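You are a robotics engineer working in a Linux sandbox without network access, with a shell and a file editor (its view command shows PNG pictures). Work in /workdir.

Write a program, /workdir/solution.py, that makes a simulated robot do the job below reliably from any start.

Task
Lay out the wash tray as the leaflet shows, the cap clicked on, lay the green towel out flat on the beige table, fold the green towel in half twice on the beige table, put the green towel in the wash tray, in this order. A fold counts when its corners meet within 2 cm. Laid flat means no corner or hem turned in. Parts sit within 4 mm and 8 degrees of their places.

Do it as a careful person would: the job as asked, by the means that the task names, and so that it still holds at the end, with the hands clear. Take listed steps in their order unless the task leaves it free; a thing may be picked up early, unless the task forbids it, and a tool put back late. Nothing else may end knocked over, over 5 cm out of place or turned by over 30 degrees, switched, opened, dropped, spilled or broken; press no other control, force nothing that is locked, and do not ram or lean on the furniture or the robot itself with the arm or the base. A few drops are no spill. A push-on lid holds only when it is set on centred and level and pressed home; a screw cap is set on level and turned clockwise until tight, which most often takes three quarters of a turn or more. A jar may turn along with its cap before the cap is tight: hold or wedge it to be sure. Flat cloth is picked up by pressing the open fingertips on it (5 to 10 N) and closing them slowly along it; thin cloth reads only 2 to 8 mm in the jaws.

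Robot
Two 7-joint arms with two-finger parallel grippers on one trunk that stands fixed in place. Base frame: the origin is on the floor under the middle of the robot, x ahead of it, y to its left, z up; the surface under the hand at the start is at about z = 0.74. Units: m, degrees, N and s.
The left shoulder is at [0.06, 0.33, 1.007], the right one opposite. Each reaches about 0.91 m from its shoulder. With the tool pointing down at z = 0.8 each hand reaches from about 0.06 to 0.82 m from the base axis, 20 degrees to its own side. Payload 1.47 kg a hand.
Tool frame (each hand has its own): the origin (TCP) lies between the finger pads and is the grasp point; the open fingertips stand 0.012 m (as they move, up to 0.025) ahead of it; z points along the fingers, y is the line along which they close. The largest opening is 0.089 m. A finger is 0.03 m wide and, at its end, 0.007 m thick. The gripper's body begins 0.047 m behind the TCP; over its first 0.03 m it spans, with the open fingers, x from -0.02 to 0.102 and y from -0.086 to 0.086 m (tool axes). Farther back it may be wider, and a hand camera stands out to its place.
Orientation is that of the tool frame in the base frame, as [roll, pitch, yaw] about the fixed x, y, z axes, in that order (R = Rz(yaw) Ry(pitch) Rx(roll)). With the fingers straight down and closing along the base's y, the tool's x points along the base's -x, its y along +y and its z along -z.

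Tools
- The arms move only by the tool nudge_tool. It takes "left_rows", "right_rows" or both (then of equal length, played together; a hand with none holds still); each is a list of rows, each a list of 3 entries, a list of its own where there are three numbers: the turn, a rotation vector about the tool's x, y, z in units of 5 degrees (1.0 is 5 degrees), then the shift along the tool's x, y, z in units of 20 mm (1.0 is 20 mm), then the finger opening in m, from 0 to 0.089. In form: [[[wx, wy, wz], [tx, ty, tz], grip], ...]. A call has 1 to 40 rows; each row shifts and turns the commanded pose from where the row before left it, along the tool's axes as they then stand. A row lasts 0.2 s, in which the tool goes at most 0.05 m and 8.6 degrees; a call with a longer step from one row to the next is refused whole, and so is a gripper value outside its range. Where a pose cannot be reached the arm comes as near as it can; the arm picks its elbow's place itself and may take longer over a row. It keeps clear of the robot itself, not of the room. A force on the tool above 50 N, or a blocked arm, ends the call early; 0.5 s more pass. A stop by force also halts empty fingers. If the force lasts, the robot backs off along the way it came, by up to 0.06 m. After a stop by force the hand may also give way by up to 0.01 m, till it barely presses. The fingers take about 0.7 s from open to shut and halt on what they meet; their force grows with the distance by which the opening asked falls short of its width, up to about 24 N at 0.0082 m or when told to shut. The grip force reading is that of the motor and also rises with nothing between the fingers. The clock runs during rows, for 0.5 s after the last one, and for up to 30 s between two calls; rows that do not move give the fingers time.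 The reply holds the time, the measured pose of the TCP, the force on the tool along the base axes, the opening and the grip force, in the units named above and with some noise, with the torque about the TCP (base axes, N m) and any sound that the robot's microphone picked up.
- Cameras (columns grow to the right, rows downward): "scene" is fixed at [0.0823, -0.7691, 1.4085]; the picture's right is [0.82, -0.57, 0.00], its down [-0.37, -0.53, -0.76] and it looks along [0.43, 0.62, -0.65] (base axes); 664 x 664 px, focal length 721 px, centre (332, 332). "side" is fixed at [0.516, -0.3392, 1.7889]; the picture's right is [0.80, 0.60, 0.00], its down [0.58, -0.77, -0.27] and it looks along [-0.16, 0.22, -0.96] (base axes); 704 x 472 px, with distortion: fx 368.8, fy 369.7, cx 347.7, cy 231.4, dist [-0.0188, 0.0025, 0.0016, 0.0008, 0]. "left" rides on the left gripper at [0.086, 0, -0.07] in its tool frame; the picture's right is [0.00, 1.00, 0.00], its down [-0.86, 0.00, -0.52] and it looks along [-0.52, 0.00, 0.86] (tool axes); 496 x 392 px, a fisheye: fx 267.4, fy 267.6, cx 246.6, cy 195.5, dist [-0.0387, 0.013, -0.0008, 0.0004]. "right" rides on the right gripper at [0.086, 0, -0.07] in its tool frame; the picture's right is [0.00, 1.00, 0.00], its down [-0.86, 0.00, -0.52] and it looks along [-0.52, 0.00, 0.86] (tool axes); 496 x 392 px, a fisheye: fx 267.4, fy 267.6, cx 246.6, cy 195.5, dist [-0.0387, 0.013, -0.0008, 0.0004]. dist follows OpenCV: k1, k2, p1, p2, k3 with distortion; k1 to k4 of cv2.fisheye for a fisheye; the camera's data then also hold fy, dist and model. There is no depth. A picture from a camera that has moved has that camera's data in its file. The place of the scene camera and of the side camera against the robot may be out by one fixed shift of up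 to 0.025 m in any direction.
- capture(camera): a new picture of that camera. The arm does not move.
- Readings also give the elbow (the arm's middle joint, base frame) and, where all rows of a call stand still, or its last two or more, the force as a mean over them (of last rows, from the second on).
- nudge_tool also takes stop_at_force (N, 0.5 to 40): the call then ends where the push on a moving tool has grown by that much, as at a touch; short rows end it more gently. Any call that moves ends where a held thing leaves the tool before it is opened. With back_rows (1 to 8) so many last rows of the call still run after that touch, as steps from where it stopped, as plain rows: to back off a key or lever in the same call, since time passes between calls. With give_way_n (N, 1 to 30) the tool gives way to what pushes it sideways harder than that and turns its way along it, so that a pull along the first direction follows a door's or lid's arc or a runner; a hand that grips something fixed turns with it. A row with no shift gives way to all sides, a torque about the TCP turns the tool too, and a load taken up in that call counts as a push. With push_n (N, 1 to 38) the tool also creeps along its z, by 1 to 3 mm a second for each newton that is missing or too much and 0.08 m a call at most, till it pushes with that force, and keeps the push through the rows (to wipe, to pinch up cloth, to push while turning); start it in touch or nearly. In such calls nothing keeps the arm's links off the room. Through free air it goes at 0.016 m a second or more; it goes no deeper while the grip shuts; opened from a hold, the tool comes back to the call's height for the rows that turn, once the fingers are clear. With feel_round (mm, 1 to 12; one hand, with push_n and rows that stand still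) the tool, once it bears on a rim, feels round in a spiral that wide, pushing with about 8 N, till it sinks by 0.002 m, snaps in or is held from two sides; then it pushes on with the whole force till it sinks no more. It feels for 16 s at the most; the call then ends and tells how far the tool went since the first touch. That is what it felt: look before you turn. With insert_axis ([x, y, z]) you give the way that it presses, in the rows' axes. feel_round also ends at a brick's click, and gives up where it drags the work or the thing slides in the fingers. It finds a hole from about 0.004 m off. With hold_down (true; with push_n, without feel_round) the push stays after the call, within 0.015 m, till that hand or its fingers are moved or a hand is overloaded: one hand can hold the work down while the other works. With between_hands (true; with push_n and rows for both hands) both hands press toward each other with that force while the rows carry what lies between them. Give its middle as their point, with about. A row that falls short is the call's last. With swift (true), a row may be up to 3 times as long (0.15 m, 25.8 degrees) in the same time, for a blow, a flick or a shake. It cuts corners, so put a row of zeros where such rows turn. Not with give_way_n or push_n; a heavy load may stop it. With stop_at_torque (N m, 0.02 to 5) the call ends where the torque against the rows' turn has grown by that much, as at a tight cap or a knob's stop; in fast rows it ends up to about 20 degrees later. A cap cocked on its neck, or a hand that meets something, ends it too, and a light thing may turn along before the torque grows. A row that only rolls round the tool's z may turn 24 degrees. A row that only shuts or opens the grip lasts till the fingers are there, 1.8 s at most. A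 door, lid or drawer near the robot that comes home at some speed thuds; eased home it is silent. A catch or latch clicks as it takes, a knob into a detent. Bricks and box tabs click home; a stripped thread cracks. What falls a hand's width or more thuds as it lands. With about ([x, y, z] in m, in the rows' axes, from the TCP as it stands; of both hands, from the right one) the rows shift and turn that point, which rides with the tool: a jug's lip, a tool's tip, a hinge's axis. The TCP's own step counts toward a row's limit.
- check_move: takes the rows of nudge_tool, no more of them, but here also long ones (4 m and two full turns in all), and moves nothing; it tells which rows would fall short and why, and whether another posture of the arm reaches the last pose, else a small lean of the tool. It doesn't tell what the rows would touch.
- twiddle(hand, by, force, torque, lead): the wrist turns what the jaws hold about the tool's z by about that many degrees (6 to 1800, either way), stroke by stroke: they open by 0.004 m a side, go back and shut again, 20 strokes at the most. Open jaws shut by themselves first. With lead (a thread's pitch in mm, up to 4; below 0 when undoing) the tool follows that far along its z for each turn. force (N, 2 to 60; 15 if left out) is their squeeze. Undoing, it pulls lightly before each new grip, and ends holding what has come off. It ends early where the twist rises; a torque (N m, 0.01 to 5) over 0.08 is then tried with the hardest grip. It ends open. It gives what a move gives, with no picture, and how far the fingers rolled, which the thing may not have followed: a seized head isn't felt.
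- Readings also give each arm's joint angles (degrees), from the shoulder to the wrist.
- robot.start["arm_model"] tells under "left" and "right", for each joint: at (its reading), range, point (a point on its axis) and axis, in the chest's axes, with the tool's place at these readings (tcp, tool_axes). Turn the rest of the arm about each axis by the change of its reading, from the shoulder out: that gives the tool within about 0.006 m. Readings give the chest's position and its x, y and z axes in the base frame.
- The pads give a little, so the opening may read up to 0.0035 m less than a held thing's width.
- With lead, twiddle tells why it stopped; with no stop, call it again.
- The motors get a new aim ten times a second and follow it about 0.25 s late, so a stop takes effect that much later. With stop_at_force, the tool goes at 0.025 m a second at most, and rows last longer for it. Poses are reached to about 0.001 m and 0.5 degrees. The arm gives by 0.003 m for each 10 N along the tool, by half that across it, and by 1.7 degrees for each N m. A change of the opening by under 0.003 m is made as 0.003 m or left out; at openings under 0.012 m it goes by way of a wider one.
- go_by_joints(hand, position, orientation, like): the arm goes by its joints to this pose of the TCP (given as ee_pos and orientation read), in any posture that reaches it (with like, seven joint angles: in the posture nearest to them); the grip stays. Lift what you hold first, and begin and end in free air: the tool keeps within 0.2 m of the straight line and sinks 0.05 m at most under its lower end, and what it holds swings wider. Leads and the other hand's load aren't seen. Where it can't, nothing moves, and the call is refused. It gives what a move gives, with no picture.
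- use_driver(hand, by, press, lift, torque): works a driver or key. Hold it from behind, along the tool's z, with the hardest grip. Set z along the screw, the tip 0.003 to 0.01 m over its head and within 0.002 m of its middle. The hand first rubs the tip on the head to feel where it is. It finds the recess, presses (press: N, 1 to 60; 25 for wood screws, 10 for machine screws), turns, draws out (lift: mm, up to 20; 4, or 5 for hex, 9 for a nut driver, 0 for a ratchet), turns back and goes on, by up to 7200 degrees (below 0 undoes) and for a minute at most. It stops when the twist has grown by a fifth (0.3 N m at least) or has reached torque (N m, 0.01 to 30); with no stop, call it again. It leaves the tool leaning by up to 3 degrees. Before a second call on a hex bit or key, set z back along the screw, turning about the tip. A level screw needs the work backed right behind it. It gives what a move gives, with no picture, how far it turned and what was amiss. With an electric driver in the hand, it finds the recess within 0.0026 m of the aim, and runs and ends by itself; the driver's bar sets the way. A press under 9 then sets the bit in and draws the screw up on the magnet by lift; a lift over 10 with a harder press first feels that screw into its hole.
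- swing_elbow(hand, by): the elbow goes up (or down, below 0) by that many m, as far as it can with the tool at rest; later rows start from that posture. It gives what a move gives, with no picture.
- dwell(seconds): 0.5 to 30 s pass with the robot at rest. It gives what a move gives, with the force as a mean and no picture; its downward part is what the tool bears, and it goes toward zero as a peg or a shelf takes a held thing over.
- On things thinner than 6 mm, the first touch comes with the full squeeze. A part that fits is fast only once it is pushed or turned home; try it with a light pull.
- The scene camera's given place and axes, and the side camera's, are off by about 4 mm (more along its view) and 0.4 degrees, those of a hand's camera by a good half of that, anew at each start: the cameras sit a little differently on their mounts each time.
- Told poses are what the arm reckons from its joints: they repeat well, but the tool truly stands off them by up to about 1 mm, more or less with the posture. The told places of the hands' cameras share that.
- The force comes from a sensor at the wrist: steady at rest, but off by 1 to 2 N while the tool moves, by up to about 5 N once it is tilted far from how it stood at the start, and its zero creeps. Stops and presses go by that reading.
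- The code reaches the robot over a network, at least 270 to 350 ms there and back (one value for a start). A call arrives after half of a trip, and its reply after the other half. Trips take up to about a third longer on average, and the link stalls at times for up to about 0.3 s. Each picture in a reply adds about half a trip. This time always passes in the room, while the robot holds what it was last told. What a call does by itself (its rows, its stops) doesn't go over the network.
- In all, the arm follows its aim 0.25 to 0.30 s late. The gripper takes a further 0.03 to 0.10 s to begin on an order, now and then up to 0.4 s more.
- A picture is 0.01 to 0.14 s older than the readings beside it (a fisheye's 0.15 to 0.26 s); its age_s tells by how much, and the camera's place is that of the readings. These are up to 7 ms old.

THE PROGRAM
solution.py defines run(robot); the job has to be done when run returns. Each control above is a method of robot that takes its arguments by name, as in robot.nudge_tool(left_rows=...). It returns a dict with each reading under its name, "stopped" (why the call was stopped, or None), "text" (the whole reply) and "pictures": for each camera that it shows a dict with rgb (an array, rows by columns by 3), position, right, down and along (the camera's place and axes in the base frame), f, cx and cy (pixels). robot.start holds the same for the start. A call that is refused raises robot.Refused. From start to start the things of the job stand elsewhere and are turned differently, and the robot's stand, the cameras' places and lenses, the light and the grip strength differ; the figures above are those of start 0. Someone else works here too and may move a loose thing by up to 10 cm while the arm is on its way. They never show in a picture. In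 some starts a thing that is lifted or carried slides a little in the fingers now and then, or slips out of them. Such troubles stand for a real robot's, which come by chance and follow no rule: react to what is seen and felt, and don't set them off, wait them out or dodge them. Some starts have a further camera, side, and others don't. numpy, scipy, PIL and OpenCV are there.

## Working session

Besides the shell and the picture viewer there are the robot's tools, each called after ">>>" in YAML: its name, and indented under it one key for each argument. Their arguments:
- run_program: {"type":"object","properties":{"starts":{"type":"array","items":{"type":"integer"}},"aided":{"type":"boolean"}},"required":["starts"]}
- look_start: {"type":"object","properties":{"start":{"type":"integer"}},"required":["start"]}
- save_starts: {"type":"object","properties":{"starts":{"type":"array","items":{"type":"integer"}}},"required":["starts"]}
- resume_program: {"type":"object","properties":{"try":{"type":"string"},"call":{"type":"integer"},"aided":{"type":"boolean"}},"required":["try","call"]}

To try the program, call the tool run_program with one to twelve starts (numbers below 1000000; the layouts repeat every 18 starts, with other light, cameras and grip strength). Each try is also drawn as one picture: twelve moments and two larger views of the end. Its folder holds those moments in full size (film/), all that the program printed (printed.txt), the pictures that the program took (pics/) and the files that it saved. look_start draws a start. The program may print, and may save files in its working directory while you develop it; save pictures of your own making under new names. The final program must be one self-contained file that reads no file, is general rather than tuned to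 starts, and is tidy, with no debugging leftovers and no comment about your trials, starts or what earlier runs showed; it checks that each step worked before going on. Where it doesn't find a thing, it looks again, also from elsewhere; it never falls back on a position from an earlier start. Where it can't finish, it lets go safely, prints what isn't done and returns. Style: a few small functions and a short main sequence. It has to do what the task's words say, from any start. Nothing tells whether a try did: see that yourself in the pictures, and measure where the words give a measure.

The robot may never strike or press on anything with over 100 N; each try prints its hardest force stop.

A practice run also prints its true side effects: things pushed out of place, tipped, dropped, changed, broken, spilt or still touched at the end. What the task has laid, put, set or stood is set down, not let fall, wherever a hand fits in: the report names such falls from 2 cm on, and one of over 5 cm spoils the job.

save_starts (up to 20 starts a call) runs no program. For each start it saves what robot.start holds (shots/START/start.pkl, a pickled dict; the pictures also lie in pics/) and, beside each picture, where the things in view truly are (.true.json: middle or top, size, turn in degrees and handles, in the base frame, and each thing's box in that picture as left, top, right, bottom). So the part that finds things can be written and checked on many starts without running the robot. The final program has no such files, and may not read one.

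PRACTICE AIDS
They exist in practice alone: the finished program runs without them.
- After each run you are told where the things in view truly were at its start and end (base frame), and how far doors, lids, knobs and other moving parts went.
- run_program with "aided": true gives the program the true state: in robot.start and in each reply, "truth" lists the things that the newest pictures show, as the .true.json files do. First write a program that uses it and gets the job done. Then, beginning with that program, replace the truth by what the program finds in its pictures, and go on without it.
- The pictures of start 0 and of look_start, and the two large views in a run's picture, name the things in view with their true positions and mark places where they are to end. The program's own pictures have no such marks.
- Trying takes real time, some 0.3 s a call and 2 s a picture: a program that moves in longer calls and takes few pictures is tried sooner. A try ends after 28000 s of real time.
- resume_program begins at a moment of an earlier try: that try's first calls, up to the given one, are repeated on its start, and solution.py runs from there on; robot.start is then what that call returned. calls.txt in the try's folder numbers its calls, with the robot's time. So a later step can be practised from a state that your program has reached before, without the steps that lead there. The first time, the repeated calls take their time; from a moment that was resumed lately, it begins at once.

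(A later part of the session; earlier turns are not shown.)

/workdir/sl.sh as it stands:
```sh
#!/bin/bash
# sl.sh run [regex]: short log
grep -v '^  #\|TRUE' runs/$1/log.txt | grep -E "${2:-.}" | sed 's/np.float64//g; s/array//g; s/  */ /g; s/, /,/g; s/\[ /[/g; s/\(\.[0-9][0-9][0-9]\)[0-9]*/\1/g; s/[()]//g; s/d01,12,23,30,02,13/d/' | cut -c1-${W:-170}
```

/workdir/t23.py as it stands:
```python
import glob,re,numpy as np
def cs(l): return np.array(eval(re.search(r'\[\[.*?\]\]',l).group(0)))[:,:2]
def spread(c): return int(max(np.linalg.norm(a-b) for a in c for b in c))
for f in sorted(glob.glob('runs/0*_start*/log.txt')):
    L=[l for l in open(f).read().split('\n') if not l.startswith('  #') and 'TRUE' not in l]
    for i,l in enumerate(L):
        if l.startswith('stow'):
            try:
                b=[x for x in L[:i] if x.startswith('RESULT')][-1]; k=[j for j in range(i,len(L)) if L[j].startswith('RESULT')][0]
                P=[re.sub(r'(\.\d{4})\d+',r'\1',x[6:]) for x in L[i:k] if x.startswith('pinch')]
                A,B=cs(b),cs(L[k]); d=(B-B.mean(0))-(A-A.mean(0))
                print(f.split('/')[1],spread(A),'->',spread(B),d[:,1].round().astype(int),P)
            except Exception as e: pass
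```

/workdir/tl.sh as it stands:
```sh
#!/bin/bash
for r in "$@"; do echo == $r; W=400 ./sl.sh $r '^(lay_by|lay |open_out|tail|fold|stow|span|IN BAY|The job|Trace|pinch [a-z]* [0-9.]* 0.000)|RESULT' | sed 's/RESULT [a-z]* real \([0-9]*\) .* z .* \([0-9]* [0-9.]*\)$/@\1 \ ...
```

>>> run_program:
  starts: [72,74,79,80,82,83]
  aided: true

```text
start 72: the program ran to its end; ended at 958 s after 425 calls; force stops 0; side effects: none; picture: runs/025_start72/film.png
truly, at the start (base frame, m): white soap dish middle [0.528, -0.166, 0.749], turned -150.0 degrees; pink soap middle [0.727, 0.026, 0.753], turned -154.0 degrees; orange hand scrubber middle [0.603, -0.041, 0.755], turned -97.0 degrees; yellow lotion bottle middle [0.631, 0.252, 0.793], turned -22.0 degrees; white push cap middle [0.737, -0.072, 0.751], turned 62.0 degrees; green towel middle [0.339, 0.038, 0.766], its own corners [[0.343, 0.023, 0.743], [0.319, -0.077, 0.755], [0.277, 0.118, 0.743], [0.441, 0.013, 0.753]], 23% lying open; beige table top [0.547, 0.183, 0.74], turned 90.0 degrees; wash tray top [0.351, -0.39, 0.746], turned 90.0 degrees; pink fridge bottle middle [0.445, 0.26, 0.815], turned 90.0 degrees; pink fridge bottle middle [0.54, 0.26, 0.815], turned 90.0 degrees; steel brush cup middle [0.35, 0.25, 0.77], turned -90.0 degrees; pink fridge bottle middle [0.54, 0.35, 0.815], turned 90.0 degrees; small yellow funnel middle [0.445, 0.35, 0.775], turned 90.0 degrees; short bottle brush middle [0.272, 0.295, 0.806], turned -90.0 degrees; small yellow funnel middle [0.35, 0.34, 0.775], turned 90.0 degrees; wash tray middle [0.395, -0.39, 0.754], turned -90.0 degrees
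truly, at the end (base frame, m): white soap dish middle [0.512, -0.3, 0.769], turned -92.0 degrees; pink soap middle [0.513, -0.299, 0.777], turned -92.0 degrees; orange hand scrubber middle [0.51, -0.394, 0.773], turned -92.0 degrees; yellow lotion bottle middle [0.506, -0.476, 0.801], turned -92.0 degrees; white push cap middle [0.506, -0.476, 0.853], turned 74.0 degrees; green towel middle [0.364, -0.361, 0.759], its own corners [[0.303, -0.267, 0.749], [0.302, -0.264, 0.755], [0.313, -0.259, 0.762], [0.3, -0.279, 0.773]], 26% lying open; beige table top [0.547, 0.183, 0.74], turned 90.0 degrees; wash tray top [0.359, -0.379, 0.746], turned 87.0 degrees; pink fridge bottle middle [0.445, 0.26, 0.815], turned 90.0 degrees; black funnel peg middle [0.295, 0.425, 0.795], turned -90.0 degrees; pink fridge bottle middle [0.54, 0.35, 0.815], turned 90.0 degrees; black funnel peg middle [0.295, 0.48, 0.795], turned -90.0 degrees; small yellow funnel middle [0.35, 0.34, 0.775], turned 90.0 degrees; white bottle peg middle [0.295, 0.54, 0.803], turned -90.0 degrees; short bottle brush middle [0.272, 0.295, 0.806], turned -90.0 degrees; small yellow funnel middle [0.445, 0.35, 0.775], turned 90.0 degrees

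start 74: the program ran to its end; ended at 926 s after 406 calls; force stops 0; side effects: none; picture: runs/025_start74/film.png
truly, at the start (base frame, m): white soap dish middle [0.517, -0.094, 0.749], turned 129.0 degrees; pink soap middle [0.63, -0.05, 0.753], turned -67.0 degrees; orange hand scrubber middle [0.719, 0.065, 0.755], turned -66.0 degrees; yellow lotion bottle middle [0.665, 0.193, 0.793], turned -108.0 degrees; white push cap middle [0.628, -0.159, 0.751], turned -112.0 degrees; green towel middle [0.395, 0.036, 0.763], its own corners [[0.404, 0.023, 0.743], [0.356, -0.074, 0.751], [0.348, 0.12, 0.743], [0.509, -0.004, 0.744]], 24% lying open; beige table top [0.547, 0.183, 0.74], turned 90.0 degrees; wash tray top [0.351, -0.39, 0.746], turned 90.0 degrees; pink fridge bottle middle [0.445, 0.26, 0.815], turned 90.0 degrees; pink fridge bottle middle [0.54, 0.26, 0.815], turned 90.0 degrees; steel brush cup middle [0.35, 0.25, 0.77], turned -90.0 degrees; wash tray middle [0.395, -0.39, 0.754], turned -90.0 degrees; short bottle brush middle [0.272, 0.295, 0.806], turned -90.0 degrees; pink fridge bottle middle [0.54, 0.35, 0.815], turned 90.0 degrees; small yellow funnel middle [0.35, 0.34, 0.775], turned 90.0 degrees; small yellow funnel middle [0.445, 0.35, 0.775], turned 90.0 degrees
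truly, at the end (base frame, m): white soap dish middle [0.509, -0.303, 0.769], turned 89.0 degrees; pink soap middle [0.51, -0.304, 0.777], turned -91.0 degrees; orange hand scrubber middle [0.509, -0.397, 0.773], turned 89.0 degrees; yellow lotion bottle middle [0.507, -0.478, 0.801], turned -92.0 degrees; white push cap middle [0.507, -0.478, 0.853], turned -107.0 degrees; green towel middle [0.353, -0.366, 0.76], its own corners [[0.278, -0.274, 0.75], [0.285, -0.271, 0.759], [0.303, -0.265, 0.764], [0.295, -0.282, 0.775]], 26% lying open; beige table top [0.547, 0.183, 0.74], turned 90.0 degrees; wash tray top [0.358, -0.385, 0.746], turned 89.0 degrees; pink fridge bottle middle [0.445, 0.26, 0.815], turned 90.0 degrees; black funnel peg middle [0.295, 0.425, 0.795], turned -90.0 degrees; pink fridge bottle middle [0.54, 0.35, 0.815], turned 90.0 degrees; black funnel peg middle [0.295, 0.48, 0.795], turned -90.0 degrees; small yellow funnel middle [0.35, 0.34, 0.775], turned 90.0 degrees; short bottle brush middle [0.272, 0.295, 0.806], turned -90.0 degrees; white bottle peg middle [0.295, 0.54, 0.803], turned -90.0 degrees; small yellow funnel middle [0.445, 0.35, 0.775], turned 90.0 degrees

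start 79: the program ran to its end; ended at 910 s after 408 calls; force stops 0; side effects: none; picture: runs/025_start79/film.png
truly, at the start (base frame, m): white soap dish middle [0.632, 0.001, 0.749], turned -94.0 degrees; pink soap middle [0.657, 0.11, 0.753], turned 76.0 degrees; orange hand scrubber middle [0.783, 0.158, 0.755], turned 164.0 degrees; yellow lotion bottle middle [0.68, 0.238, 0.793], turned 89.0 degrees; white push cap middle [0.755, 0.363, 0.751], turned 0.0 degrees; green towel middle [0.418, 0.208, 0.763], its own corners [[0.423, 0.192, 0.743], [0.358, 0.104, 0.751], [0.387, 0.301, 0.743], [0.531, 0.151, 0.747]], 25% lying open; beige table top [0.647, 0.333, 0.74], turned 90.0 degrees; wash tray top [0.451, -0.24, 0.746], turned 90.0 degrees; pink fridge bottle middle [0.545, 0.41, 0.815], turned 90.0 degrees; pink fridge bottle middle [0.64, 0.41, 0.815], turned 90.0 degrees; pink fridge bottle middle [0.64, 0.5, 0.815], turned 90.0 degrees; steel brush cup middle [0.45, 0.4, 0.77], turned -90.0 degrees; small yellow funnel middle [0.545, 0.5, 0.775], turned 90.0 degrees; small yellow funnel middle [0.45, 0.49, 0.775], turned 90.0 degrees; short bottle brush middle [0.372, 0.445, 0.806], turned -90.0 degrees; black funnel peg middle [0.395, 0.575, 0.795], turned -90.0 degrees
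truly, at the end (base frame, m): white soap dish middle [0.603, -0.153, 0.769], turned -89.0 degrees; pink soap middle [0.603, -0.154, 0.777], turned 91.0 degrees; orange hand scrubber middle [0.605, -0.247, 0.773], turned -90.0 degrees; yellow lotion bottle middle [0.604, -0.328, 0.801], turned -90.0 degrees; white push cap middle [0.604, -0.328, 0.853], turned 137.0 degrees; green towel middle [0.447, 0.291, 0.762], its own corners [[0.344, 0.237, 0.743], [0.391, 0.227, 0.743], [0.432, 0.263, 0.743], [0.37, 0.324, 0.743]], 23% lying open; beige table top [0.647, 0.333, 0.74], turned 90.0 degrees; wash tray top [0.453, -0.239, 0.746], turned 90.0 degrees; short bottle brush middle [0.372, 0.445, 0.806], turned -90.0 degrees; pink fridge bottle middle [0.545, 0.41, 0.815], turned 90.0 degrees; steel brush cup middle [0.45, 0.4, 0.77], turned -90.0 degrees; small yellow funnel middle [0.45, 0.49, 0.775], turned 90.0 degrees; black funnel peg middle [0.395, 0.575, 0.795], turned -90.0 degrees; pink fridge bottle middle [0.64, 0.41, 0.815], turned 90.0 degrees; black funnel peg middle [0.395, 0.63, 0.795], turned -90.0 degrees; small yellow funnel middle [0.545, 0.5, 0.775], turned 90.0 degrees

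start 80: the program ran to its end; ended at 1091 s after 455 calls; force stops 0; side effects: none; picture: runs/025_start80/film.png
truly, at the start (base frame, m): white soap dish middle [0.613, -0.126, 0.749], turned -86.0 degrees; pink soap middle [0.651, 0.224, 0.753], turned 96.0 degrees; orange hand scrubber middle [0.502, -0.085, 0.755], turned -26.0 degrees; yellow lotion bottle middle [0.631, 0.126, 0.793], turned -151.0 degrees; white push cap middle [0.731, 0.064, 0.751], turned 82.0 degrees; green towel middle [0.374, 0.087, 0.766], its own corners [[0.378, 0.074, 0.743], [0.318, -0.015, 0.749], [0.366, 0.163, 0.743], [0.482, 0.036, 0.743]], 23% lying open; beige table top [0.597, 0.233, 0.74], turned 90.0 degrees; wash tray top [0.401, -0.34, 0.746], turned 90.0 degrees; pink fridge bottle middle [0.495, 0.31, 0.815], turned 90.0 degrees; pink fridge bottle middle [0.59, 0.31, 0.815], turned 90.0 degrees; steel brush cup middle [0.4, 0.3, 0.77], turned -90.0 degrees; short bottle brush middle [0.322, 0.345, 0.806], turned -90.0 degrees; pink fridge bottle middle [0.59, 0.4, 0.815], turned 90.0 degrees; wash tray middle [0.445, -0.34, 0.754], turned -90.0 degrees; small yellow funnel middle [0.4, 0.39, 0.775], turned 90.0 degrees; small yellow funnel middle [0.495, 0.4, 0.775], turned 90.0 degrees
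truly, at the end (base frame, m): white soap dish middle [0.551, -0.255, 0.769], turned -90.0 degrees; pink soap middle [0.551, -0.255, 0.777], turned 90.0 degrees; orange hand scrubber middle [0.55, -0.348, 0.773], turned 90.0 degrees; yellow lotion bottle middle [0.55, -0.43, 0.801], turned -90.0 degrees; white push cap middle [0.55, -0.43, 0.853], turned 173.0 degrees; green towel middle [0.528, 0.036, 0.756], its own corners [[0.567, -0.112, 0.749], [0.522, -0.127, 0.743], [0.522, 0.215, 0.749], [0.461, 0.197, 0.749]], 34% lying open; beige table top [0.597, 0.233, 0.74], turned 90.0 degrees; wash tray top [0.4, -0.34, 0.746], turned 90.0 degrees; pink fridge bottle middle [0.495, 0.31, 0.815], turned 90.0 degrees; black funnel peg middle [0.345, 0.475, 0.795], turned -90.0 degrees; short bottle brush middle [0.322, 0.345, 0.806], turned -90.0 degrees; small yellow funnel middle [0.4, 0.39, 0.775], turned 90.0 degrees; black funnel peg middle [0.345, 0.53, 0.795], turned -90.0 degrees; steel brush cup middle [0.4, 0.3, 0.77], turned -90.0 degrees; pink fridge bottle middle [0.59, 0.4, 0.815], turned 90.0 degrees; small yellow funnel middle [0.495, 0.4, 0.775], turned 90.0 degrees

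start 82: the program ran to its end; ended at 954 s after 427 calls; force stops 0; side effects: none; picture: runs/025_start82/film.png
truly, at the start (base frame, m): white soap dish middle [0.714, -0.108, 0.749], turned 102.0 degrees; pink soap middle [0.508, -0.226, 0.753], turned -38.0 degrees; orange hand scrubber middle [0.723, 0.006, 0.755], turned 20.0 degrees; yellow lotion bottle middle [0.635, 0.049, 0.793], turned -127.0 degrees; white push cap middle [0.628, 0.138, 0.751], turned -99.0 degrees; green towel middle [0.428, 0.0, 0.766], its own corners [[0.427, -0.013, 0.743], [0.365, -0.095, 0.755], [0.425, 0.071, 0.743], [0.538, -0.047, 0.743]], 21% lying open; beige table top [0.597, 0.133, 0.74], turned 90.0 degrees; wash tray top [0.401, -0.44, 0.746], turned 90.0 degrees; white bottle peg middle [0.345, 0.62, 0.803], turned -90.0 degrees; white bottle peg middle [0.345, 0.555, 0.803], turned -90.0 degrees; teal socket plate middle [0.485, 0.76, 0.758], turned 0.0 degrees; white bottle peg middle [0.345, 0.49, 0.803], turned -90.0 degrees; white draining tray middle [0.515, 0.5, 0.75], turned -90.0 degrees; peg strip middle [0.345, 0.5, 0.75], turned -90.0 degrees; black funnel peg middle [0.345, 0.43, 0.795], turned -90.0 degrees; draining rack leaflet middle [0.788, 0.65, 0.873], turned -90.0 degrees
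truly, at the end (base frame, m): white soap dish middle [0.566, -0.351, 0.769], turned 86.0 degrees; pink soap middle [0.567, -0.352, 0.777], turned -94.0 degrees; orange hand scrubber middle [0.562, -0.444, 0.773], turned 86.0 degrees; yellow lotion bottle middle [0.554, -0.525, 0.801], turned -94.0 degrees; white push cap middle [0.554, -0.525, 0.853], turned 34.0 degrees; green towel middle [0.403, -0.413, 0.76], its own corners [[0.347, -0.319, 0.749], [0.349, -0.308, 0.754], [0.366, -0.301, 0.76], [0.348, -0.321, 0.77]], 25% lying open; beige table top [0.597, 0.133, 0.74], turned 90.0 degrees; wash tray top [0.411, -0.426, 0.746], turned 86.0 degrees; black funnel peg middle [0.345, 0.375, 0.795], turned -90.0 degrees; black funnel peg middle [0.345, 0.43, 0.795], turned -90.0 degrees; white bottle peg middle [0.345, 0.49, 0.803], turned -90.0 degrees; white bottle peg middle [0.345, 0.555, 0.803], turned -90.0 degrees; small yellow funnel middle [0.4, 0.29, 0.775], turned 90.0 degrees; pink fridge bottle middle [0.495, 0.21, 0.815], turned 90.0 degrees; short bottle brush middle [0.322, 0.245, 0.806], turned -90.0 degrees; peg strip middle [0.345, 0.5, 0.75], turned -90.0 degrees

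start 83: the program ran to its end; ended at 907 s after 407 calls; force stops 0; side effects: none; picture: runs/025_start83/film.png
truly, at the start (base frame, m): white soap dish middle [0.502, -0.132, 0.749], turned -99.0 degrees; pink soap middle [0.658, 0.016, 0.753], turned -110.0 degrees; orange hand scrubber middle [0.798, 0.063, 0.755], turned 128.0 degrees; yellow lotion bottle middle [0.745, 0.203, 0.793], turned 105.0 degrees; white push cap middle [0.762, -0.02, 0.751], turned -54.0 degrees; green towel middle [0.443, 0.064, 0.765], its own corners [[0.426, 0.044, 0.743], [0.371, -0.03, 0.75], [0.455, 0.159, 0.743], [0.519, -0.002, 0.745]], 23% lying open; beige table top [0.647, 0.183, 0.74], turned 90.0 degrees; wash tray top [0.451, -0.39, 0.746], turned 90.0 degrees; pink fridge bottle middle [0.545, 0.26, 0.815], turned 90.0 degrees; wash tray middle [0.495, -0.39, 0.754], turned -90.0 degrees; short bottle brush middle [0.372, 0.295, 0.806], turned -90.0 degrees; steel brush cup middle [0.45, 0.25, 0.77], turned -90.0 degrees; wash tray leaflet middle [0.818, -0.337, 0.873], turned -101.0 degrees; pink fridge bottle middle [0.64, 0.26, 0.815], turned 90.0 degrees; small yellow funnel middle [0.45, 0.34, 0.775], turned 90.0 degrees; pink fridge bottle middle [0.64, 0.35, 0.815], turned 90.0 degrees
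truly, at the end (base frame, m): white soap dish middle [0.607, -0.301, 0.769], turned -91.0 degrees; pink soap middle [0.607, -0.301, 0.777], turned -90.0 degrees; orange hand scrubber middle [0.607, -0.395, 0.773], turned 89.0 degrees; yellow lotion bottle middle [0.605, -0.476, 0.801], turned -91.0 degrees; white push cap middle [0.605, -0.476, 0.853], turned -45.0 degrees; green towel middle [0.451, -0.371, 0.76], its own corners [[0.383, -0.28, 0.749], [0.392, -0.274, 0.758], [0.4, -0.265, 0.763], [0.4, -0.28, 0.771]], 26% lying open; beige table top [0.647, 0.183, 0.74], turned 90.0 degrees; wash tray top [0.456, -0.384, 0.746], turned 89.0 degrees; black funnel peg middle [0.395, 0.425, 0.795], turned -90.0 degrees; black funnel peg middle [0.395, 0.48, 0.795], turned -90.0 degrees; short bottle brush middle [0.372, 0.295, 0.806], turned -90.0 degrees; white bottle peg middle [0.395, 0.54, 0.803], turned -90.0 degrees; small yellow funnel middle [0.45, 0.34, 0.775], turned 90.0 degrees; pink fridge bottle middle [0.545, 0.26, 0.815], turned 90.0 degrees; white bottle peg middle [0.395, 0.605, 0.803], turned -90.0 degrees; steel brush cup middle [0.45, 0.25, 0.77], turned -90.0 degrees
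```

```bash
cd /workdir; cp -r src src_025; ./tl.sh runs/025_* | cut -c1-220; python3 t23.py runs/025_*
```

```text
== runs/025_start72

== runs/025_start74

== runs/025_start79

== runs/025_start80

== runs/025_start82

== runs/025_start83

017_start12 17 -> 23 [-4 -1  3  3] ['right 0.0720 0.0172 20.0 0.0349']
017_start2 15 -> 36 [ 20  -2  -8 -10] ['right 0.064 0.0145 17.7 0.0353']
017_start3 162 -> 155 [-1  5  3 -8] ['right 0.054 0.0157 17.0 0.0413']
017_start4 25 -> 32 [-6 -4 11 -2] ['right 0.064 0.0136 19.0 0.0359']
018_start1 19 -> 21 [ 0  0  2 -1] ['right 0.072 0.0177 22.0 0.0353']
018_start10 16 -> 20 [-4 -2  3  2] ['right 0.072 0.0178 21.7 0.0343']
019_start24 29 -> 35 [ 5  3 -5 -3] ['right 0.072 0.0171 24.6 0.0342']
019_start27 17 -> 15 [ 3  2 -3 -1] ['right 0.072 0.0157 23.2 0.0351']
021_start27 12 -> 9 [ 4  0 -1 -2] ['right 0.072 0.0159 23.9 0.0350']
022_start33 12 -> 13 [-1 -1  0  2] ['right 0.072 0.018 25.0 0.0344']
022_start35 16 -> 16 [-2 -2  3  2] ['right 0.072 0.0163 18.8 0.0343']
022_start38 20 -> 40 [ -7 -11  16   3] ['right 0.072 0.014 23.3 0.0345']
022_start44 15 -> 17 [-2  0  2  0] ['right 0.072 0.0187 24.5 0.0347']
023_start39 28 -> 24 [24 -9 -7 -8] ['right 0.072 0.0156 15.6 0.0342']
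023_start43 9 -> 9 [-2 -2  2  2] ['right 0.072 0.0181 23.0 0.0355']
023_start46 26 -> 25 [ 0 -2  2 -2] ['right 0.072 0.0161 21.1 0.0344']
024_start50 14 -> 13 [-2 -2  2  2] ['right 0.086 0.0164 23.6 0.0345']
024_start50 13 -> 13 [ 0 -2  0  2] ['right 0.06 0.0137 19.8 0.0340']
024_start50 13 -> 12 [-1  0  0  0] ['right 0.086 0.0147 24.2 0.0339']
024_start50 12 -> 11 [-1  0  0  1] ['right 0.072 0.0151 22.0 0.0343']
024_start50 11 -> 13 [ 1 -1  1  0] ['right 0.072 0.0151 21.8 0.0340']
024_start50 13 -> 23 [-2 -6  8  0] ['right 0.072 0.0147 27.4 0.0343', 'right 0.086 0.0164 20.7 0.0352']
024_start55 14 -> 13 [ 2  2 -2 -2] ['right 0.086 0.0155 21.4 0.0349']
024_start55 13 -> 13 [0 0 0 0] ['right 0.06 0.0148 20.1 0.0327']
024_start55 13 -> 11 [ 1  0 -1  1] ['right 0.086 0.0169 23.4 0.0329']
024_start55 11 -> 14 [ 1  1  1 -2] ['right 0.072 0.0151 19.9 0.0363']
024_start55 14 -> 13 [ 0  0 -1  0] ['right 0.072 0.014 22.2 0.0361']
024_start58 19 -> 20 [-1 -4  2  3] ['right 0.06 0.0156 20.5 0.0332']
024_start58 20 -> 20 [-3  0  1  2] ['right 0.086 0.016 18.7 0.0340']
024_start58 20 -> 21 [-1  1 -1  0] ['right 0.072 0.014 28.0 0.0349']
024_start58 21 -> 23 [ 0 -1  0  1] ['right 0.072 0.016 20.0 0.0345']
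024_start58 23 -> 24 [0 0 0 0] ['right 0.086 0.0176 23.5 0.0354']
024_start59 12 -> 12 [ 0  0 -1  1] ['right 0.086 0.0163 20.7 0.0343']
024_start59 12 -> 12 [0 0 0 1] ['right 0.06 0.0141 27.3 0.0359']
024_start59 12 -> 12 [ 2  1 -1 -1] ['right 0.086 0.0163 20.5 0.0343']
024_start59 12 -> 13 [ 0  0  0 -2] ['right 0.072 0.0156 20.7 0.0378']
024_start59 13 -> 15 [0 0 0 0] ['right 0.072 0.0152 18.2 0.0338']
024_start59 15 -> 12 [ 4  1  0 -6] ['right 0.072 0.0173 19.2 0.0375']
024_start66 17 -> 18 [ 0  1  0 -1] ['right 0.072 0.0164 23.8 0.0344']
024_start66 18 -> 17 [1 0 0 0] ['right 0.086 0.0164 23.4 0.0352']
024_start66 17 -> 17 [ 5  3 -2 -5] ['right 0.06 0.0127 18.8 0.0334']
024_start66 17 -> 14 [ 0  1 -2  1] ['right 0.086 0.0144 19.7 0.0332']
024_start66 14 -> 15 [0 0 0 0] ['right 0.072 0.016 20.2 0.0362']
024_start66 15 -> 15 [ 0 -1  1 -1] ['right 0.072 0.016 21.1 0.0362']
025_start72 14 -> 19 [-1  2  1 -1] ['right 0.086 0.0183 21.4 0.0344']
025_start72 19 -> 37 [-21   9   6   6] ['right 0.086 0.025 21.8 0.0398']
025_start72 37 -> 40 [-2  1  2 -2] ['right 0.086 0.0191 20.4 0.0347']
025_start72 40 -> 38 [ 1  1 -1 -2] ['right 0.086 0.0199 21.8 0.0409']
025_start72 38 -> 23 [22 -7 -8 -7] ['right 0.086 0.0183 21.4 0.0343']
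025_start74 16 -> 17 [ 5  2 -2 -4] ['right 0.086 0.0177 17.9 0.0343']
025_start74 17 -> 26 [-8  1  5  1] ['right 0.086 0.0192 18.9 0.0405']
025_start74 26 -> 26 [ 8  0 -4 -4] ['right 0.086 0.0181 16.3 0.0344']
025_start79 28 -> 27 [ 0  5  1 -5] ['right 0.086 0.0184 23.0 0.0353']
025_start79 27 -> 65 [-32  -6   0  39] ['right 0.086 0.0168 23.9 0.0412']
025_start79 65 -> 65 [0 0 0 0] []
025_start79 65 -> 127 [ 22 -65  13  31] ['right 0.086 0.0176 21.6 0.0506']
025_start79 127 -> 127 [0 0 0 0] []
025_start79 127 -> 99 [-22  32 -16   6] ['right 0.086 0.0156 19.0 0.0370']
025_start79 99 -> 99 [0 0 0 0] []
025_start82 4 -> 15 [-2  4  1 -2] ['right 0.086 0.0173 21.4 0.0338']
025_start82 15 -> 34 [-14   4  10   0] ['right 0.086 0.0184 22.6 0.0413']
025_start82 34 -> 23 [13 -3 -5 -6] ['right 0.086 0.0156 27.9 0.0342']
025_start82 23 -> 22 [-2 -1  0  2] ['right 0.086 0.0177 26.5 0.0396']
025_start82 22 -> 27 [-4  4  4 -4] ['right 0.086 0.0184 25.6 0.0344']
025_start82 27 -> 21 [ 4 -4 -2  4] ['right 0.086 0.0184 25.7 0.0401']
025_start82 21 -> 26 [ 0  0  2 -2] ['right 0.086 0.0189 24.3 0.0345']
025_start83 13 -> 15 [ 3 -1  0 -1] ['right 0.086 0.0163 21.6 0.0355']
025_start83 15 -> 42 [-15 -16  18  14] ['right 0.086 0.02 25.9 0.0400']
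025_start83 42 -> 21 [  7  20 -14 -14] ['right 0.086 0.0185 22.5 0.0368']
025_start83 21 -> 21 [ 2 -6  0  2] ['right 0.086 0.0189 22.7 0.0434']
025_start83 21 -> 22 [ 2  0 -2 -1] ['right 0.086 0.0185 22.4 0.0364']grep: runs/runs/025_start72/log.txt: No such file or directory
grep: runs/runs/025_start74/log.txt: No such file or directory
grep: runs/runs/025_start79/log.txt: No such file or directory
grep: runs/runs/025_start80/log.txt: No such file or directory
grep: runs/runs/025_start82/log.txt: No such file or directory
grep: runs/runs/025_start83/log.txt: No such file or directory
```

```bash
cd /workdir; cat tl.sh fl.sh sl.sh; ./tl.sh 025_start72 025_start74 025_start79 | cut -c1-200
```

```text
#!/bin/bash
for r in "$@"; do echo == $r; W=400 ./sl.sh $r '^(lay_by|lay |open_out|tail|fold|stow|span|IN BAY|The job|Trace|pinch [a-z]* [0-9.]* 0.000)|RESULT' | sed 's/RESULT [a-z]* real \([0-9]*\) .* z .* \([0-9]* [0-9.]*\)$/@\1 \2/; s/open_out/oo/; s/\([0-9][0-9]\)\.[0-9]*/\1/g; s/0\.\([0-9]\)/.\1/g' | awk '{printf "%s | ", $0} END{print ""}' | tr '@' '\n' | cut -c1-${W:-240}; done
#!/bin/bash
for r in "$@"; do echo == $r; W=260 ./sl.sh $r | awk '/^RESULT/{last=$0} /^corners/{lc=$0} /^fold/&&!p{p=1; print last; print lc} p{print}' | grep -v 'SEEN\|WIPE\|^pinch weak' | awk '!(/^corners/ && $0==prev){print} {prev=$0}' | sed 's/RESULT [a-z]* real/R/; s/ d \[.*//; s/\([0-9][0-9]\)\.[0-9]*/\1/g'; done
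#!/bin/bash
# sl.sh run [regex]: short log
grep -v '^  #\|TRUE' runs/$1/log.txt | grep -E "${2:-.}" | sed 's/np.float64//g; s/array//g; s/  */ /g; s/, /,/g; s/\[ /[/g; s/\(\.[0-9][0-9][0-9]\)[0-9]*/\1/g; s/[()]//g; s/d01,12,23,30,02,13/d/' | cut -c1-${W:-170}
== 025_start72

611 75 .23 | oo left [-.083 .314] 70 0,-91 | tail [-.097 .290] 87 -114 1 .271 | 
776 64 .35 | oo right [-.096 .291 ] 90 0,-113 | tail [-.107 .547] 83 115 1 .361 | span .458 | lay 1 .453 .06 | 
1043 27 .55 | lay_by [[.127,.152],[-.093,.470]] [69,-1.0,124] | span .366 | lay -1.0 .361 .06 | 
1313 10 .98 | lay_by [[.179,.195],[.175,.594]] [45,1.0,90] | span .330 | lay 1.0 .325 .06 | 
1588 9 .99 | lay_by [[-.120,.202],[-.098,.600]] [3.167,-1.0,86] | span .367 | lay -1.0 .362 .06 | 
1807 9 1.0 | fold {'right': 0,-91,'left': 9.312,88} | 
2001 21 .51 | fold {'left': 36,.506} | 
2120 45 .27 | stow 0,-178 | 
2247 46 .24 | IN BAY True | stow back | 
2372 50 .24 | stow 0,-180 | 
2508 51 .25 | IN BAY True | stow back | 
2688 43 .25 | stow 0,-180 | 
2832 45 .26 | IN BAY True | 
== 025_start74

581 76 .24 | oo left [-.040 .320] 74 0,-94 | tail [-.090 .276] 89 -112 1 .283 | 
752 68 .32 | oo right [-.094 .283] 88 0,-121 | tail [-.063 .551] 88 88 1 .361 | span .453 | lay 1 .448 .06 | 
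1152 28 .55 | lay_by [[.128,.157],[-.083,.478]] [68,-1.0,123] | span .364 | lay -1.0 .359 .06 | 
1403 10 .98 | lay_by [[.175,.192],[.175,.592]] [30,1.0,90] | span .352 | lay 1.0 .347 .06 | 
1650 14 .99 | lay_by [[-.129,.198],[-.114,.597]] [2.180,-1.0,87] | span .368 | lay -1.0 .363 .06 | 
1943 10 1.0 | fold {'right': 0,-88,'left': 30,91} | 
2139 19 .52 | fold {'left': 29,-177} | 
2241 46 .27 | stow 0,-177 | 
2340 50 .25 | IN BAY True | stow back | 
2489 44 .27 | stow 0,-180 | 
2640 49 .26 | IN BAY True | 
== 025_start79

666 76 .25 | oo left [-.139 .348] 69 0,-108 | tail [-.049 .276] 85 -81 1 .288 | 
842 71 .35 | oo right [-.049 .278] 87 0,-82 | tail [-.165 .515] 83 138 1 .332 | span .391 | lay 1 .386 .06 | 
1295 35 .54 | lay_by [[.129,.180],[-.081,.492]] [34,-1.0,124] | span .363 | lay -1.0 .358 .06 | 
1530 11 .97 | fold {'right': 0,-93,'left': 20,86} | 
1787 20 .51 | fold {'left': 0,-181} | 
1899 44 .27 | stow 0,-178 | 
2044 48 .26 | IN BAY True | stow back | 
2175 76 .14 | stow None | 
2180 76 .14 | IN BAY False | stow back | 
2275 86 .23 | stow None | 
2280 86 .23 | IN BAY False | stow back | 
2361 67 .23 | stow None | 
2366 67 .23 | IN BAY False | 
```

```bash
cd /workdir; ./tl.sh 025_start80 025_start82 025_start83 | cut -c1-200; for r in 72 74 79 82 83; do ./fl.sh 025_start$r | awk '/stow back/{exit} {print}' | cut -c1-200; done
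```

```text
== 025_start80

607 82 .23 | oo left [-.131 .326] 64 0,-108 | tail [-.055 .286] 59 -92 1 .277 | 
773 70 .24 | oo right [-.063 .283] 58 0,-96 | tail [-.175 .523] 80 118 1 .343 | span .454 | lay 1 .449 .06 | 
1097 35 .55 | lay_by [[.092,.167],[-.113,.490]] [56,-1.0,122] | span .358 | lay -1.0 .353 .06 | 
1395 9 .96 | lay_by [[.120,.178],[.151,.572]] [4.439,1.0,85] | span .365 | lay 1.0 .360 .06 | 
1588 8 .99 | fold {'right': 0,-94,'left': 0,85} | 
1874 21 .51 | fold {'left': 0,-182} | 
1990 49 .31 | 
1993 49 .31 | oo left [.003 .591] 79 35,74 | tail [-.090 .252] 90 -105 1 .307 | 
2193 67 .31 | oo right [-.099 .248] 84 0,-109 | tail [-.065 .441] 102 115 -1 .254 | 
2376 67 .28 | oo right [-.066 .438] 126 0,124 | tail [-.036 .464] 83 54 -1 .280 | 
2600 52 .28 | oo right [-.042 .467] 84 0,238 | tail [-.074 .397] 104 52 1 .210 | 
2839 68 .28 | oo right [-.08 .399] 97 0,231 | tail [-.175 .459] 79 112 1 .281 | span .341 | lay 1 .336 .06 | 
3164 51 .34 | The job is not finished: dev time limit. | 
== 025_start82

679 85 .21 | oo left [-.082 .347] 69 0,-113 | tail [-.088 .286] 89 -96 1 .273 | 
835 65 .36 | oo right [-.090 .286] 87 0,-97 | tail [-.146 .559] 75 99 1 .372 | span .456 | lay 1 .451 .06 | 
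1159 28 .55 | lay_by [[.099,.155],[-.113,.478]] [68,-1.0,123] | span .351 | lay -1.0 .346 .06 | 
1375 11 .97 | fold {'right': 0,-90,'left': 30,89} | 
1546 20 .51 | fold {'left': 22,-177} | 
1663 45 .26 | stow 0,-174 | 
1809 48 .25 | IN BAY True | stow back | 
1987 46 .27 | stow 0,-184 | 
2125 47 .27 | IN BAY True | stow back | 
2261 44 .26 | stow 0,-186 | 
2361 48 .26 | IN BAY True | stow back | 
2517 40 .26 | stow 0,-187 | 
2673 47 .25 | IN BAY True | 
== 025_start83

538 70 .23 | oo left [-.131 .362] 66 0,-118 | tail [-.093 .286] 87 -92 1 .274 | 
699 84 .35 | oo right [-.093 .286] 88 0,-93 | tail [-.092 .551] 87 81 1 .362 | span .459 | lay 1 .454 .06 | 
894 26 .56 | lay_by [[.104,.155],[-.121,.471]] [83,-1.0,125] | span .375 | lay -1.0 .370 .06 | 
1199 10 .98 | lay_by [[.151,.198],[.145,.598]] [45,1.0,90] | span .334 | lay 1.0 .329 .06 | 
1437 11 1.0 | lay_by [[-.146,.193 ],[-.145,.591]] [.118,-1.0,89] | span .366 | lay -1.0 .361 .06 | 
1646 13 1.0 | fold {'right': 0,-91,'left': 30,88} | 
1812 21 .51 | fold {'left': 52,-180} | 
1931 44 .27 | stow 0,-176 | 
2061 47 .24 | IN BAY True | stow back | 
2219 38 .25 | stow 0,-177 | 
2323 49 .25 | IN BAY True | stow back | 
2456 47 .26 | stow 0,-183 | 
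2611 57 .26 | IN BAY True | 
== 025_start72
R 1807 [[-93,575],[180,577],[179,179],[-95,181]] z [3,3,7,3]
corners 0 0 [[0.271,0.275],[0.402,0.397],1.047] [95,2,93,2,87,4,94,1]
fold {'right': 0,-91,'left': 9.312,88}
pinch right 0.046 0.004 24 0.028
pinch left 0.046 0.004 16 0.029
 PINCHED [[-84,578,3],[156,566,3],[138,180,3],[-93,180,3]] top 18 {'l': [139,551,29],'r': [138,203,29]}
 ARC [[-88,578,3],[-28,577,13],[-49,185,17],[-94,181,3]] top 32 {'l': [-48,557,42],'r': [-50,207,43]}
R 2001 [[-88,578],[-99,573],[-93,187],[-93,181]] z [3,6,9,3]
corners 1 1 [[0.139,0.137],[0.402,0.407],0.538] [90,5,88,2,90,4,84,7]
fold {'left': 36,0.506}
pinch left 0.052 0.012 23 0.030
 PINCHED [[-89,572,3],[-100,568,6],[-85,196,35],[-77,188,3]] top 40 {'l': [-35,217,30]}
 ARC [[-90,579,3],[-101,575,6],[-91,529,59],[-85,514,31]] top 59 {'l': [-36,540,55]}
R 2120 [[-90,579],[-101,575],[-96,586],[-98,572]] z [3,7,18,26]
corners 2 3 [[0.139,0.145],[0.212,0.206],0.292] [86,7,92,4,86,6,93,4]
stow 0,-178
pinch right 0.086 0.018 21 0.034
 PINCHED [[-88,589,3],[-99,585,7],[-93,596,18],[-95,581,26]] top 45 {'r': [-28,456,34]}
R 2247 [[-110,113],[-115,112],[-99,122],[-110,106]] z [9,15,24,33]
corners 3 -2 [[0.143,0.133],[0.175,0.175],0.248] [90,10,92,6,83,7,85,8]
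in bay -0.122 0.028 -0.068 0.122
IN BAY True
== 025_start74
R 1943 [[-118,570],[158,586],[173,188],[-101,181]] z [3,3,10,3]
corners 0 3 [[0.278,0.278],[0.397,0.399],1.048] [93,2,93,2,85,4,93,1]
fold {'right': 0,-88,'left': 30,91}
pinch right 0.046 0.006 5.2 0.029
pinch left 0.046 0.004 20 0.029
 PINCHED [[-110,575,3],[131,573,8],[137,203,32],[-96,179,3]] top 32 {'l': [122,544,29],'r': [137,211,30]}
 ARC [[-114,574,3],[-53,573,22],[-56,201,47],[-96,179,3]] top 47 {'l': [-64,544,43],'r': [-56,209,44]}
R 2139 [[-114,573],[-106,577],[-97,188],[-96,179]] z [3,18,9,3]
corners 1 2 [[0.139,0.137],[0.406 ,0.411],0.540] [91,4,88,5,91,3,79,7]
fold {'left': 29,-177}
pinch left 0.052 0.012 20 0.029
 PINCHED [[-114,568,3],[-107,572,18],[-87,194,32],[-76,189,5]] top 36 {'l': [-36,219,30]}
 ARC [[-116,571,3],[-109,575,15],[-103,534,62],[-93,516,38]] top 64 {'l': [-48,543,57]}
R 2241 [[-116,571],[-110,575],[-108,585],[-106,575]] z [3,10,18,27]
corners 2 3 [[0.138,0.150],[0.212,0.21 ],0.289] [97,3,88,4,85,5,90,4]
stow 0,-177
pinch right 0.086 0.017 17 0.034
 PINCHED [[-114,575,3],[-108,579,10],[-106,588,18],[-104,578,27]] top 54 {'r': [-37,459,34]}
R 2340 [[-127,106],[-121,107],[-111,113],[-115,101]] z [9,17,25,34]
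corners 3 0 [[0.140,0.127],[0.180,0.184],0.254] [90,9,96,4,79,8,82,8]
in bay -0.124 0.022 -0.078 0.114
IN BAY True
== 025_start79
R 1530 [[-123,582],[151,581],[124,185],[-142,200]] z [3,3,11,3]
corners 0 -3 [[0.272,0.273],[0.391,0.400],1.012] [91,3,91,2,77,6,94,2]
fold {'right': 0,-93,'left': 20,86}
pinch right 0.046 0.004 27 0.028
pinch left 0.046 0.004 28 0.029
 PINCHED [[-112,589,3],[128,575,3],[88,187,9],[-143,198,3]] top 17 {'l': [111,557,29],'r': [91,208,29]}
 ARC [[-115,588,3],[-60,583,15],[-98,203,24],[-145,199,3]] top 32 {'l': [-78,565,44],'r': [-97,224,44]}
R 1787 [[-113,589],[-135,581],[-138,208],[-145,200]] z [3,3,9,3]
corners 1 -2 [[0.142,0.140],[0.388,0.409 ],0.524] [94,4,78,8,81,5,81,5]
fold {'left': 0,-181}
pinch left 0.052 0.011 27 0.030
 PINCHED [[-113,588,3],[-135,580,3],[-133,220,34],[-133,205,3]] top 34 {'l': [-82,230,30]}
 ARC [[-112,591,3],[-134,584,3],[-126,542,57],[-129,519,34]] top 58 {'l': [-74,543,55]}
R 1899 [[-112,591],[-135,584],[-126,588],[-136,575]] z [3,3,17,22]
corners 2 2 [[0.152,0.146],[0.194,0.206],0.287] [91,8,82,6,90,4,89,5]
stow 0,-178
pinch right 0.086 0.018 23 0.035
 PINCHED [[-114,600,3],[-136,592,3],[-127,597,17],[-136,583,22]] top 48 {'r': [-60,462,35]}
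R 2044 [[-102,119],[-118,117],[-103,117],[-120,98]] z [9,9,24,28]
corners 3 1 [[0.144,0.149],[0.193 ,0.196],0.268] [93,5,81,3,88,5,87,5]
in bay -0.121 0.028 -0.075 0.123
IN BAY True
== 025_start82
R 1375 [[-125,568],[148,586],[154,190],[-111,184]] z [4,3,7,3]
corners 0 2 [[0.274,0.266],[0.392,0.401],1.016] [86,5,90,2,89,2,90,4]
fold {'right': 0,-90,'left': 30,89}
pinch right 0.046 0.004 27 0.028
pinch left 0.046 0.004 28 0.029
 PINCHED [[-115,574,4],[122,574,10],[114,191,3],[-113,183,3]] top 18 {'l': [110,546,30],'r': [115,210,29]}
 ARC [[-124,572,4],[-59,575,23],[-64,197,19],[-113,182,3]] top 34 {'l': [-73,547,43],'r': [-64,216,44]}
R 1546 [[-125,572],[-128,574],[-110,197],[-110,181]] z [3,9,12,3]
corners 1 3 [[0.141,0.140],[0.398,0.410],0.521] [88,4,83,5,85,5,85,4]
fold {'left': 22,-177}
pinch left 0.052 0.008 24 0.031
 PINCHED [[-125,570,3],[-128,572,9],[-101,208,37],[-88,195,13]] top 38 {'l': [-51,221,31]}
 ARC [[-125,572,3],[-128,574,9],[-120,547,54],[-103,513,41]] top 66 {'l': [-65,540,55]}
R 1663 [[-125,571],[-128,574],[-126,575],[-124,572]] z [3,9,15,26]
corners 2 5 [[0.133,0.147],[0.204,0.210],0.286] [96,1,83,7,91,4,89,5]
stow 0,-174
pinch right 0.086 0.017 21 0.033
 PINCHED [[-122,579,3],[-125,582,9],[-122,583,15],[-120,579,25]] top 53 {'r': [-49,457,34]}
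R 1809 [[-128,104],[-122,113],[-114,111],[-113,105]] z [9,15,21,31]
corners 3 1 [[0.147 ,0.134],[0.189,0.185],0.257] [87,6,92,5,71,10,84,8]
in bay -0.126 0.021 -0.082 0.113
IN BAY True
== 025_start83
R 1646 [[-124,576],[149,580],[147,182],[-127,183]] z [6,3,11,3]
corners 0 0 [[0.274,0.279],[0.407,0.398],1.047] [84,6,91,2,84,6,93,2]
fold {'right': 0,-91,'left': 30,88}
pinch right 0.046 0.004 27 0.029
pinch left 0.046 0.004 26 0.028
 PINCHED [[-120,577,5],[117,569,12],[107,192,21],[-123,181,3]] top 23 {'l': [109,539,29],'r': [109,207,30]}
 ARC [[-123,577,5],[-67,580,27],[-84,196,35],[-120,180,3]] top 37 {'l': [-75,551,43],'r': [-83,211,44]}
R 1812 [[-122,577],[-114,584],[-121,189],[-121,181]] z [3,18,9,3]
corners 1 -1 [[0.138,0.136],[0.413,0.413],0.542] [90,6,90,6,90,5,85,3]
fold {'left': 52,-180}
pinch left 0.052 0.006 27 0.030
 PINCHED [[-124,572,3],[-116,579,18],[-115,194,29],[-105,187,3]] top 38 {'l': [-62,216,30]}
 ARC [[-127,580,3],[-119,588,16],[-122,537,61],[-111,518,28]] top 65 {'l': [-61,544,56]}
R 1931 [[-127,580],[-120,588],[-125,592],[-125,579]] z [3,10,17,23]
corners 2 3 [[0.139,0.144],[0.214,0.212],0.292] [97,2,93,5,87,5,90,6]
stow 0,-176
pinch right 0.086 0.016 21 0.035
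 PINCHED [[-129,584,3],[-123,592,10],[-126,596,17],[-127,582,23]] top 49 {'r': [-54,461,36]}
R 2061 [[-122,108],[-119,112],[-112,117],[-119,103]] z [9,17,23,30]
corners 3 2 [[0.127,0.128],[0.191,0.179],0.250] [88,9,97,2,81,7,81,9]
in bay -0.123 0.021 -0.075 0.120
IN BAY True
```

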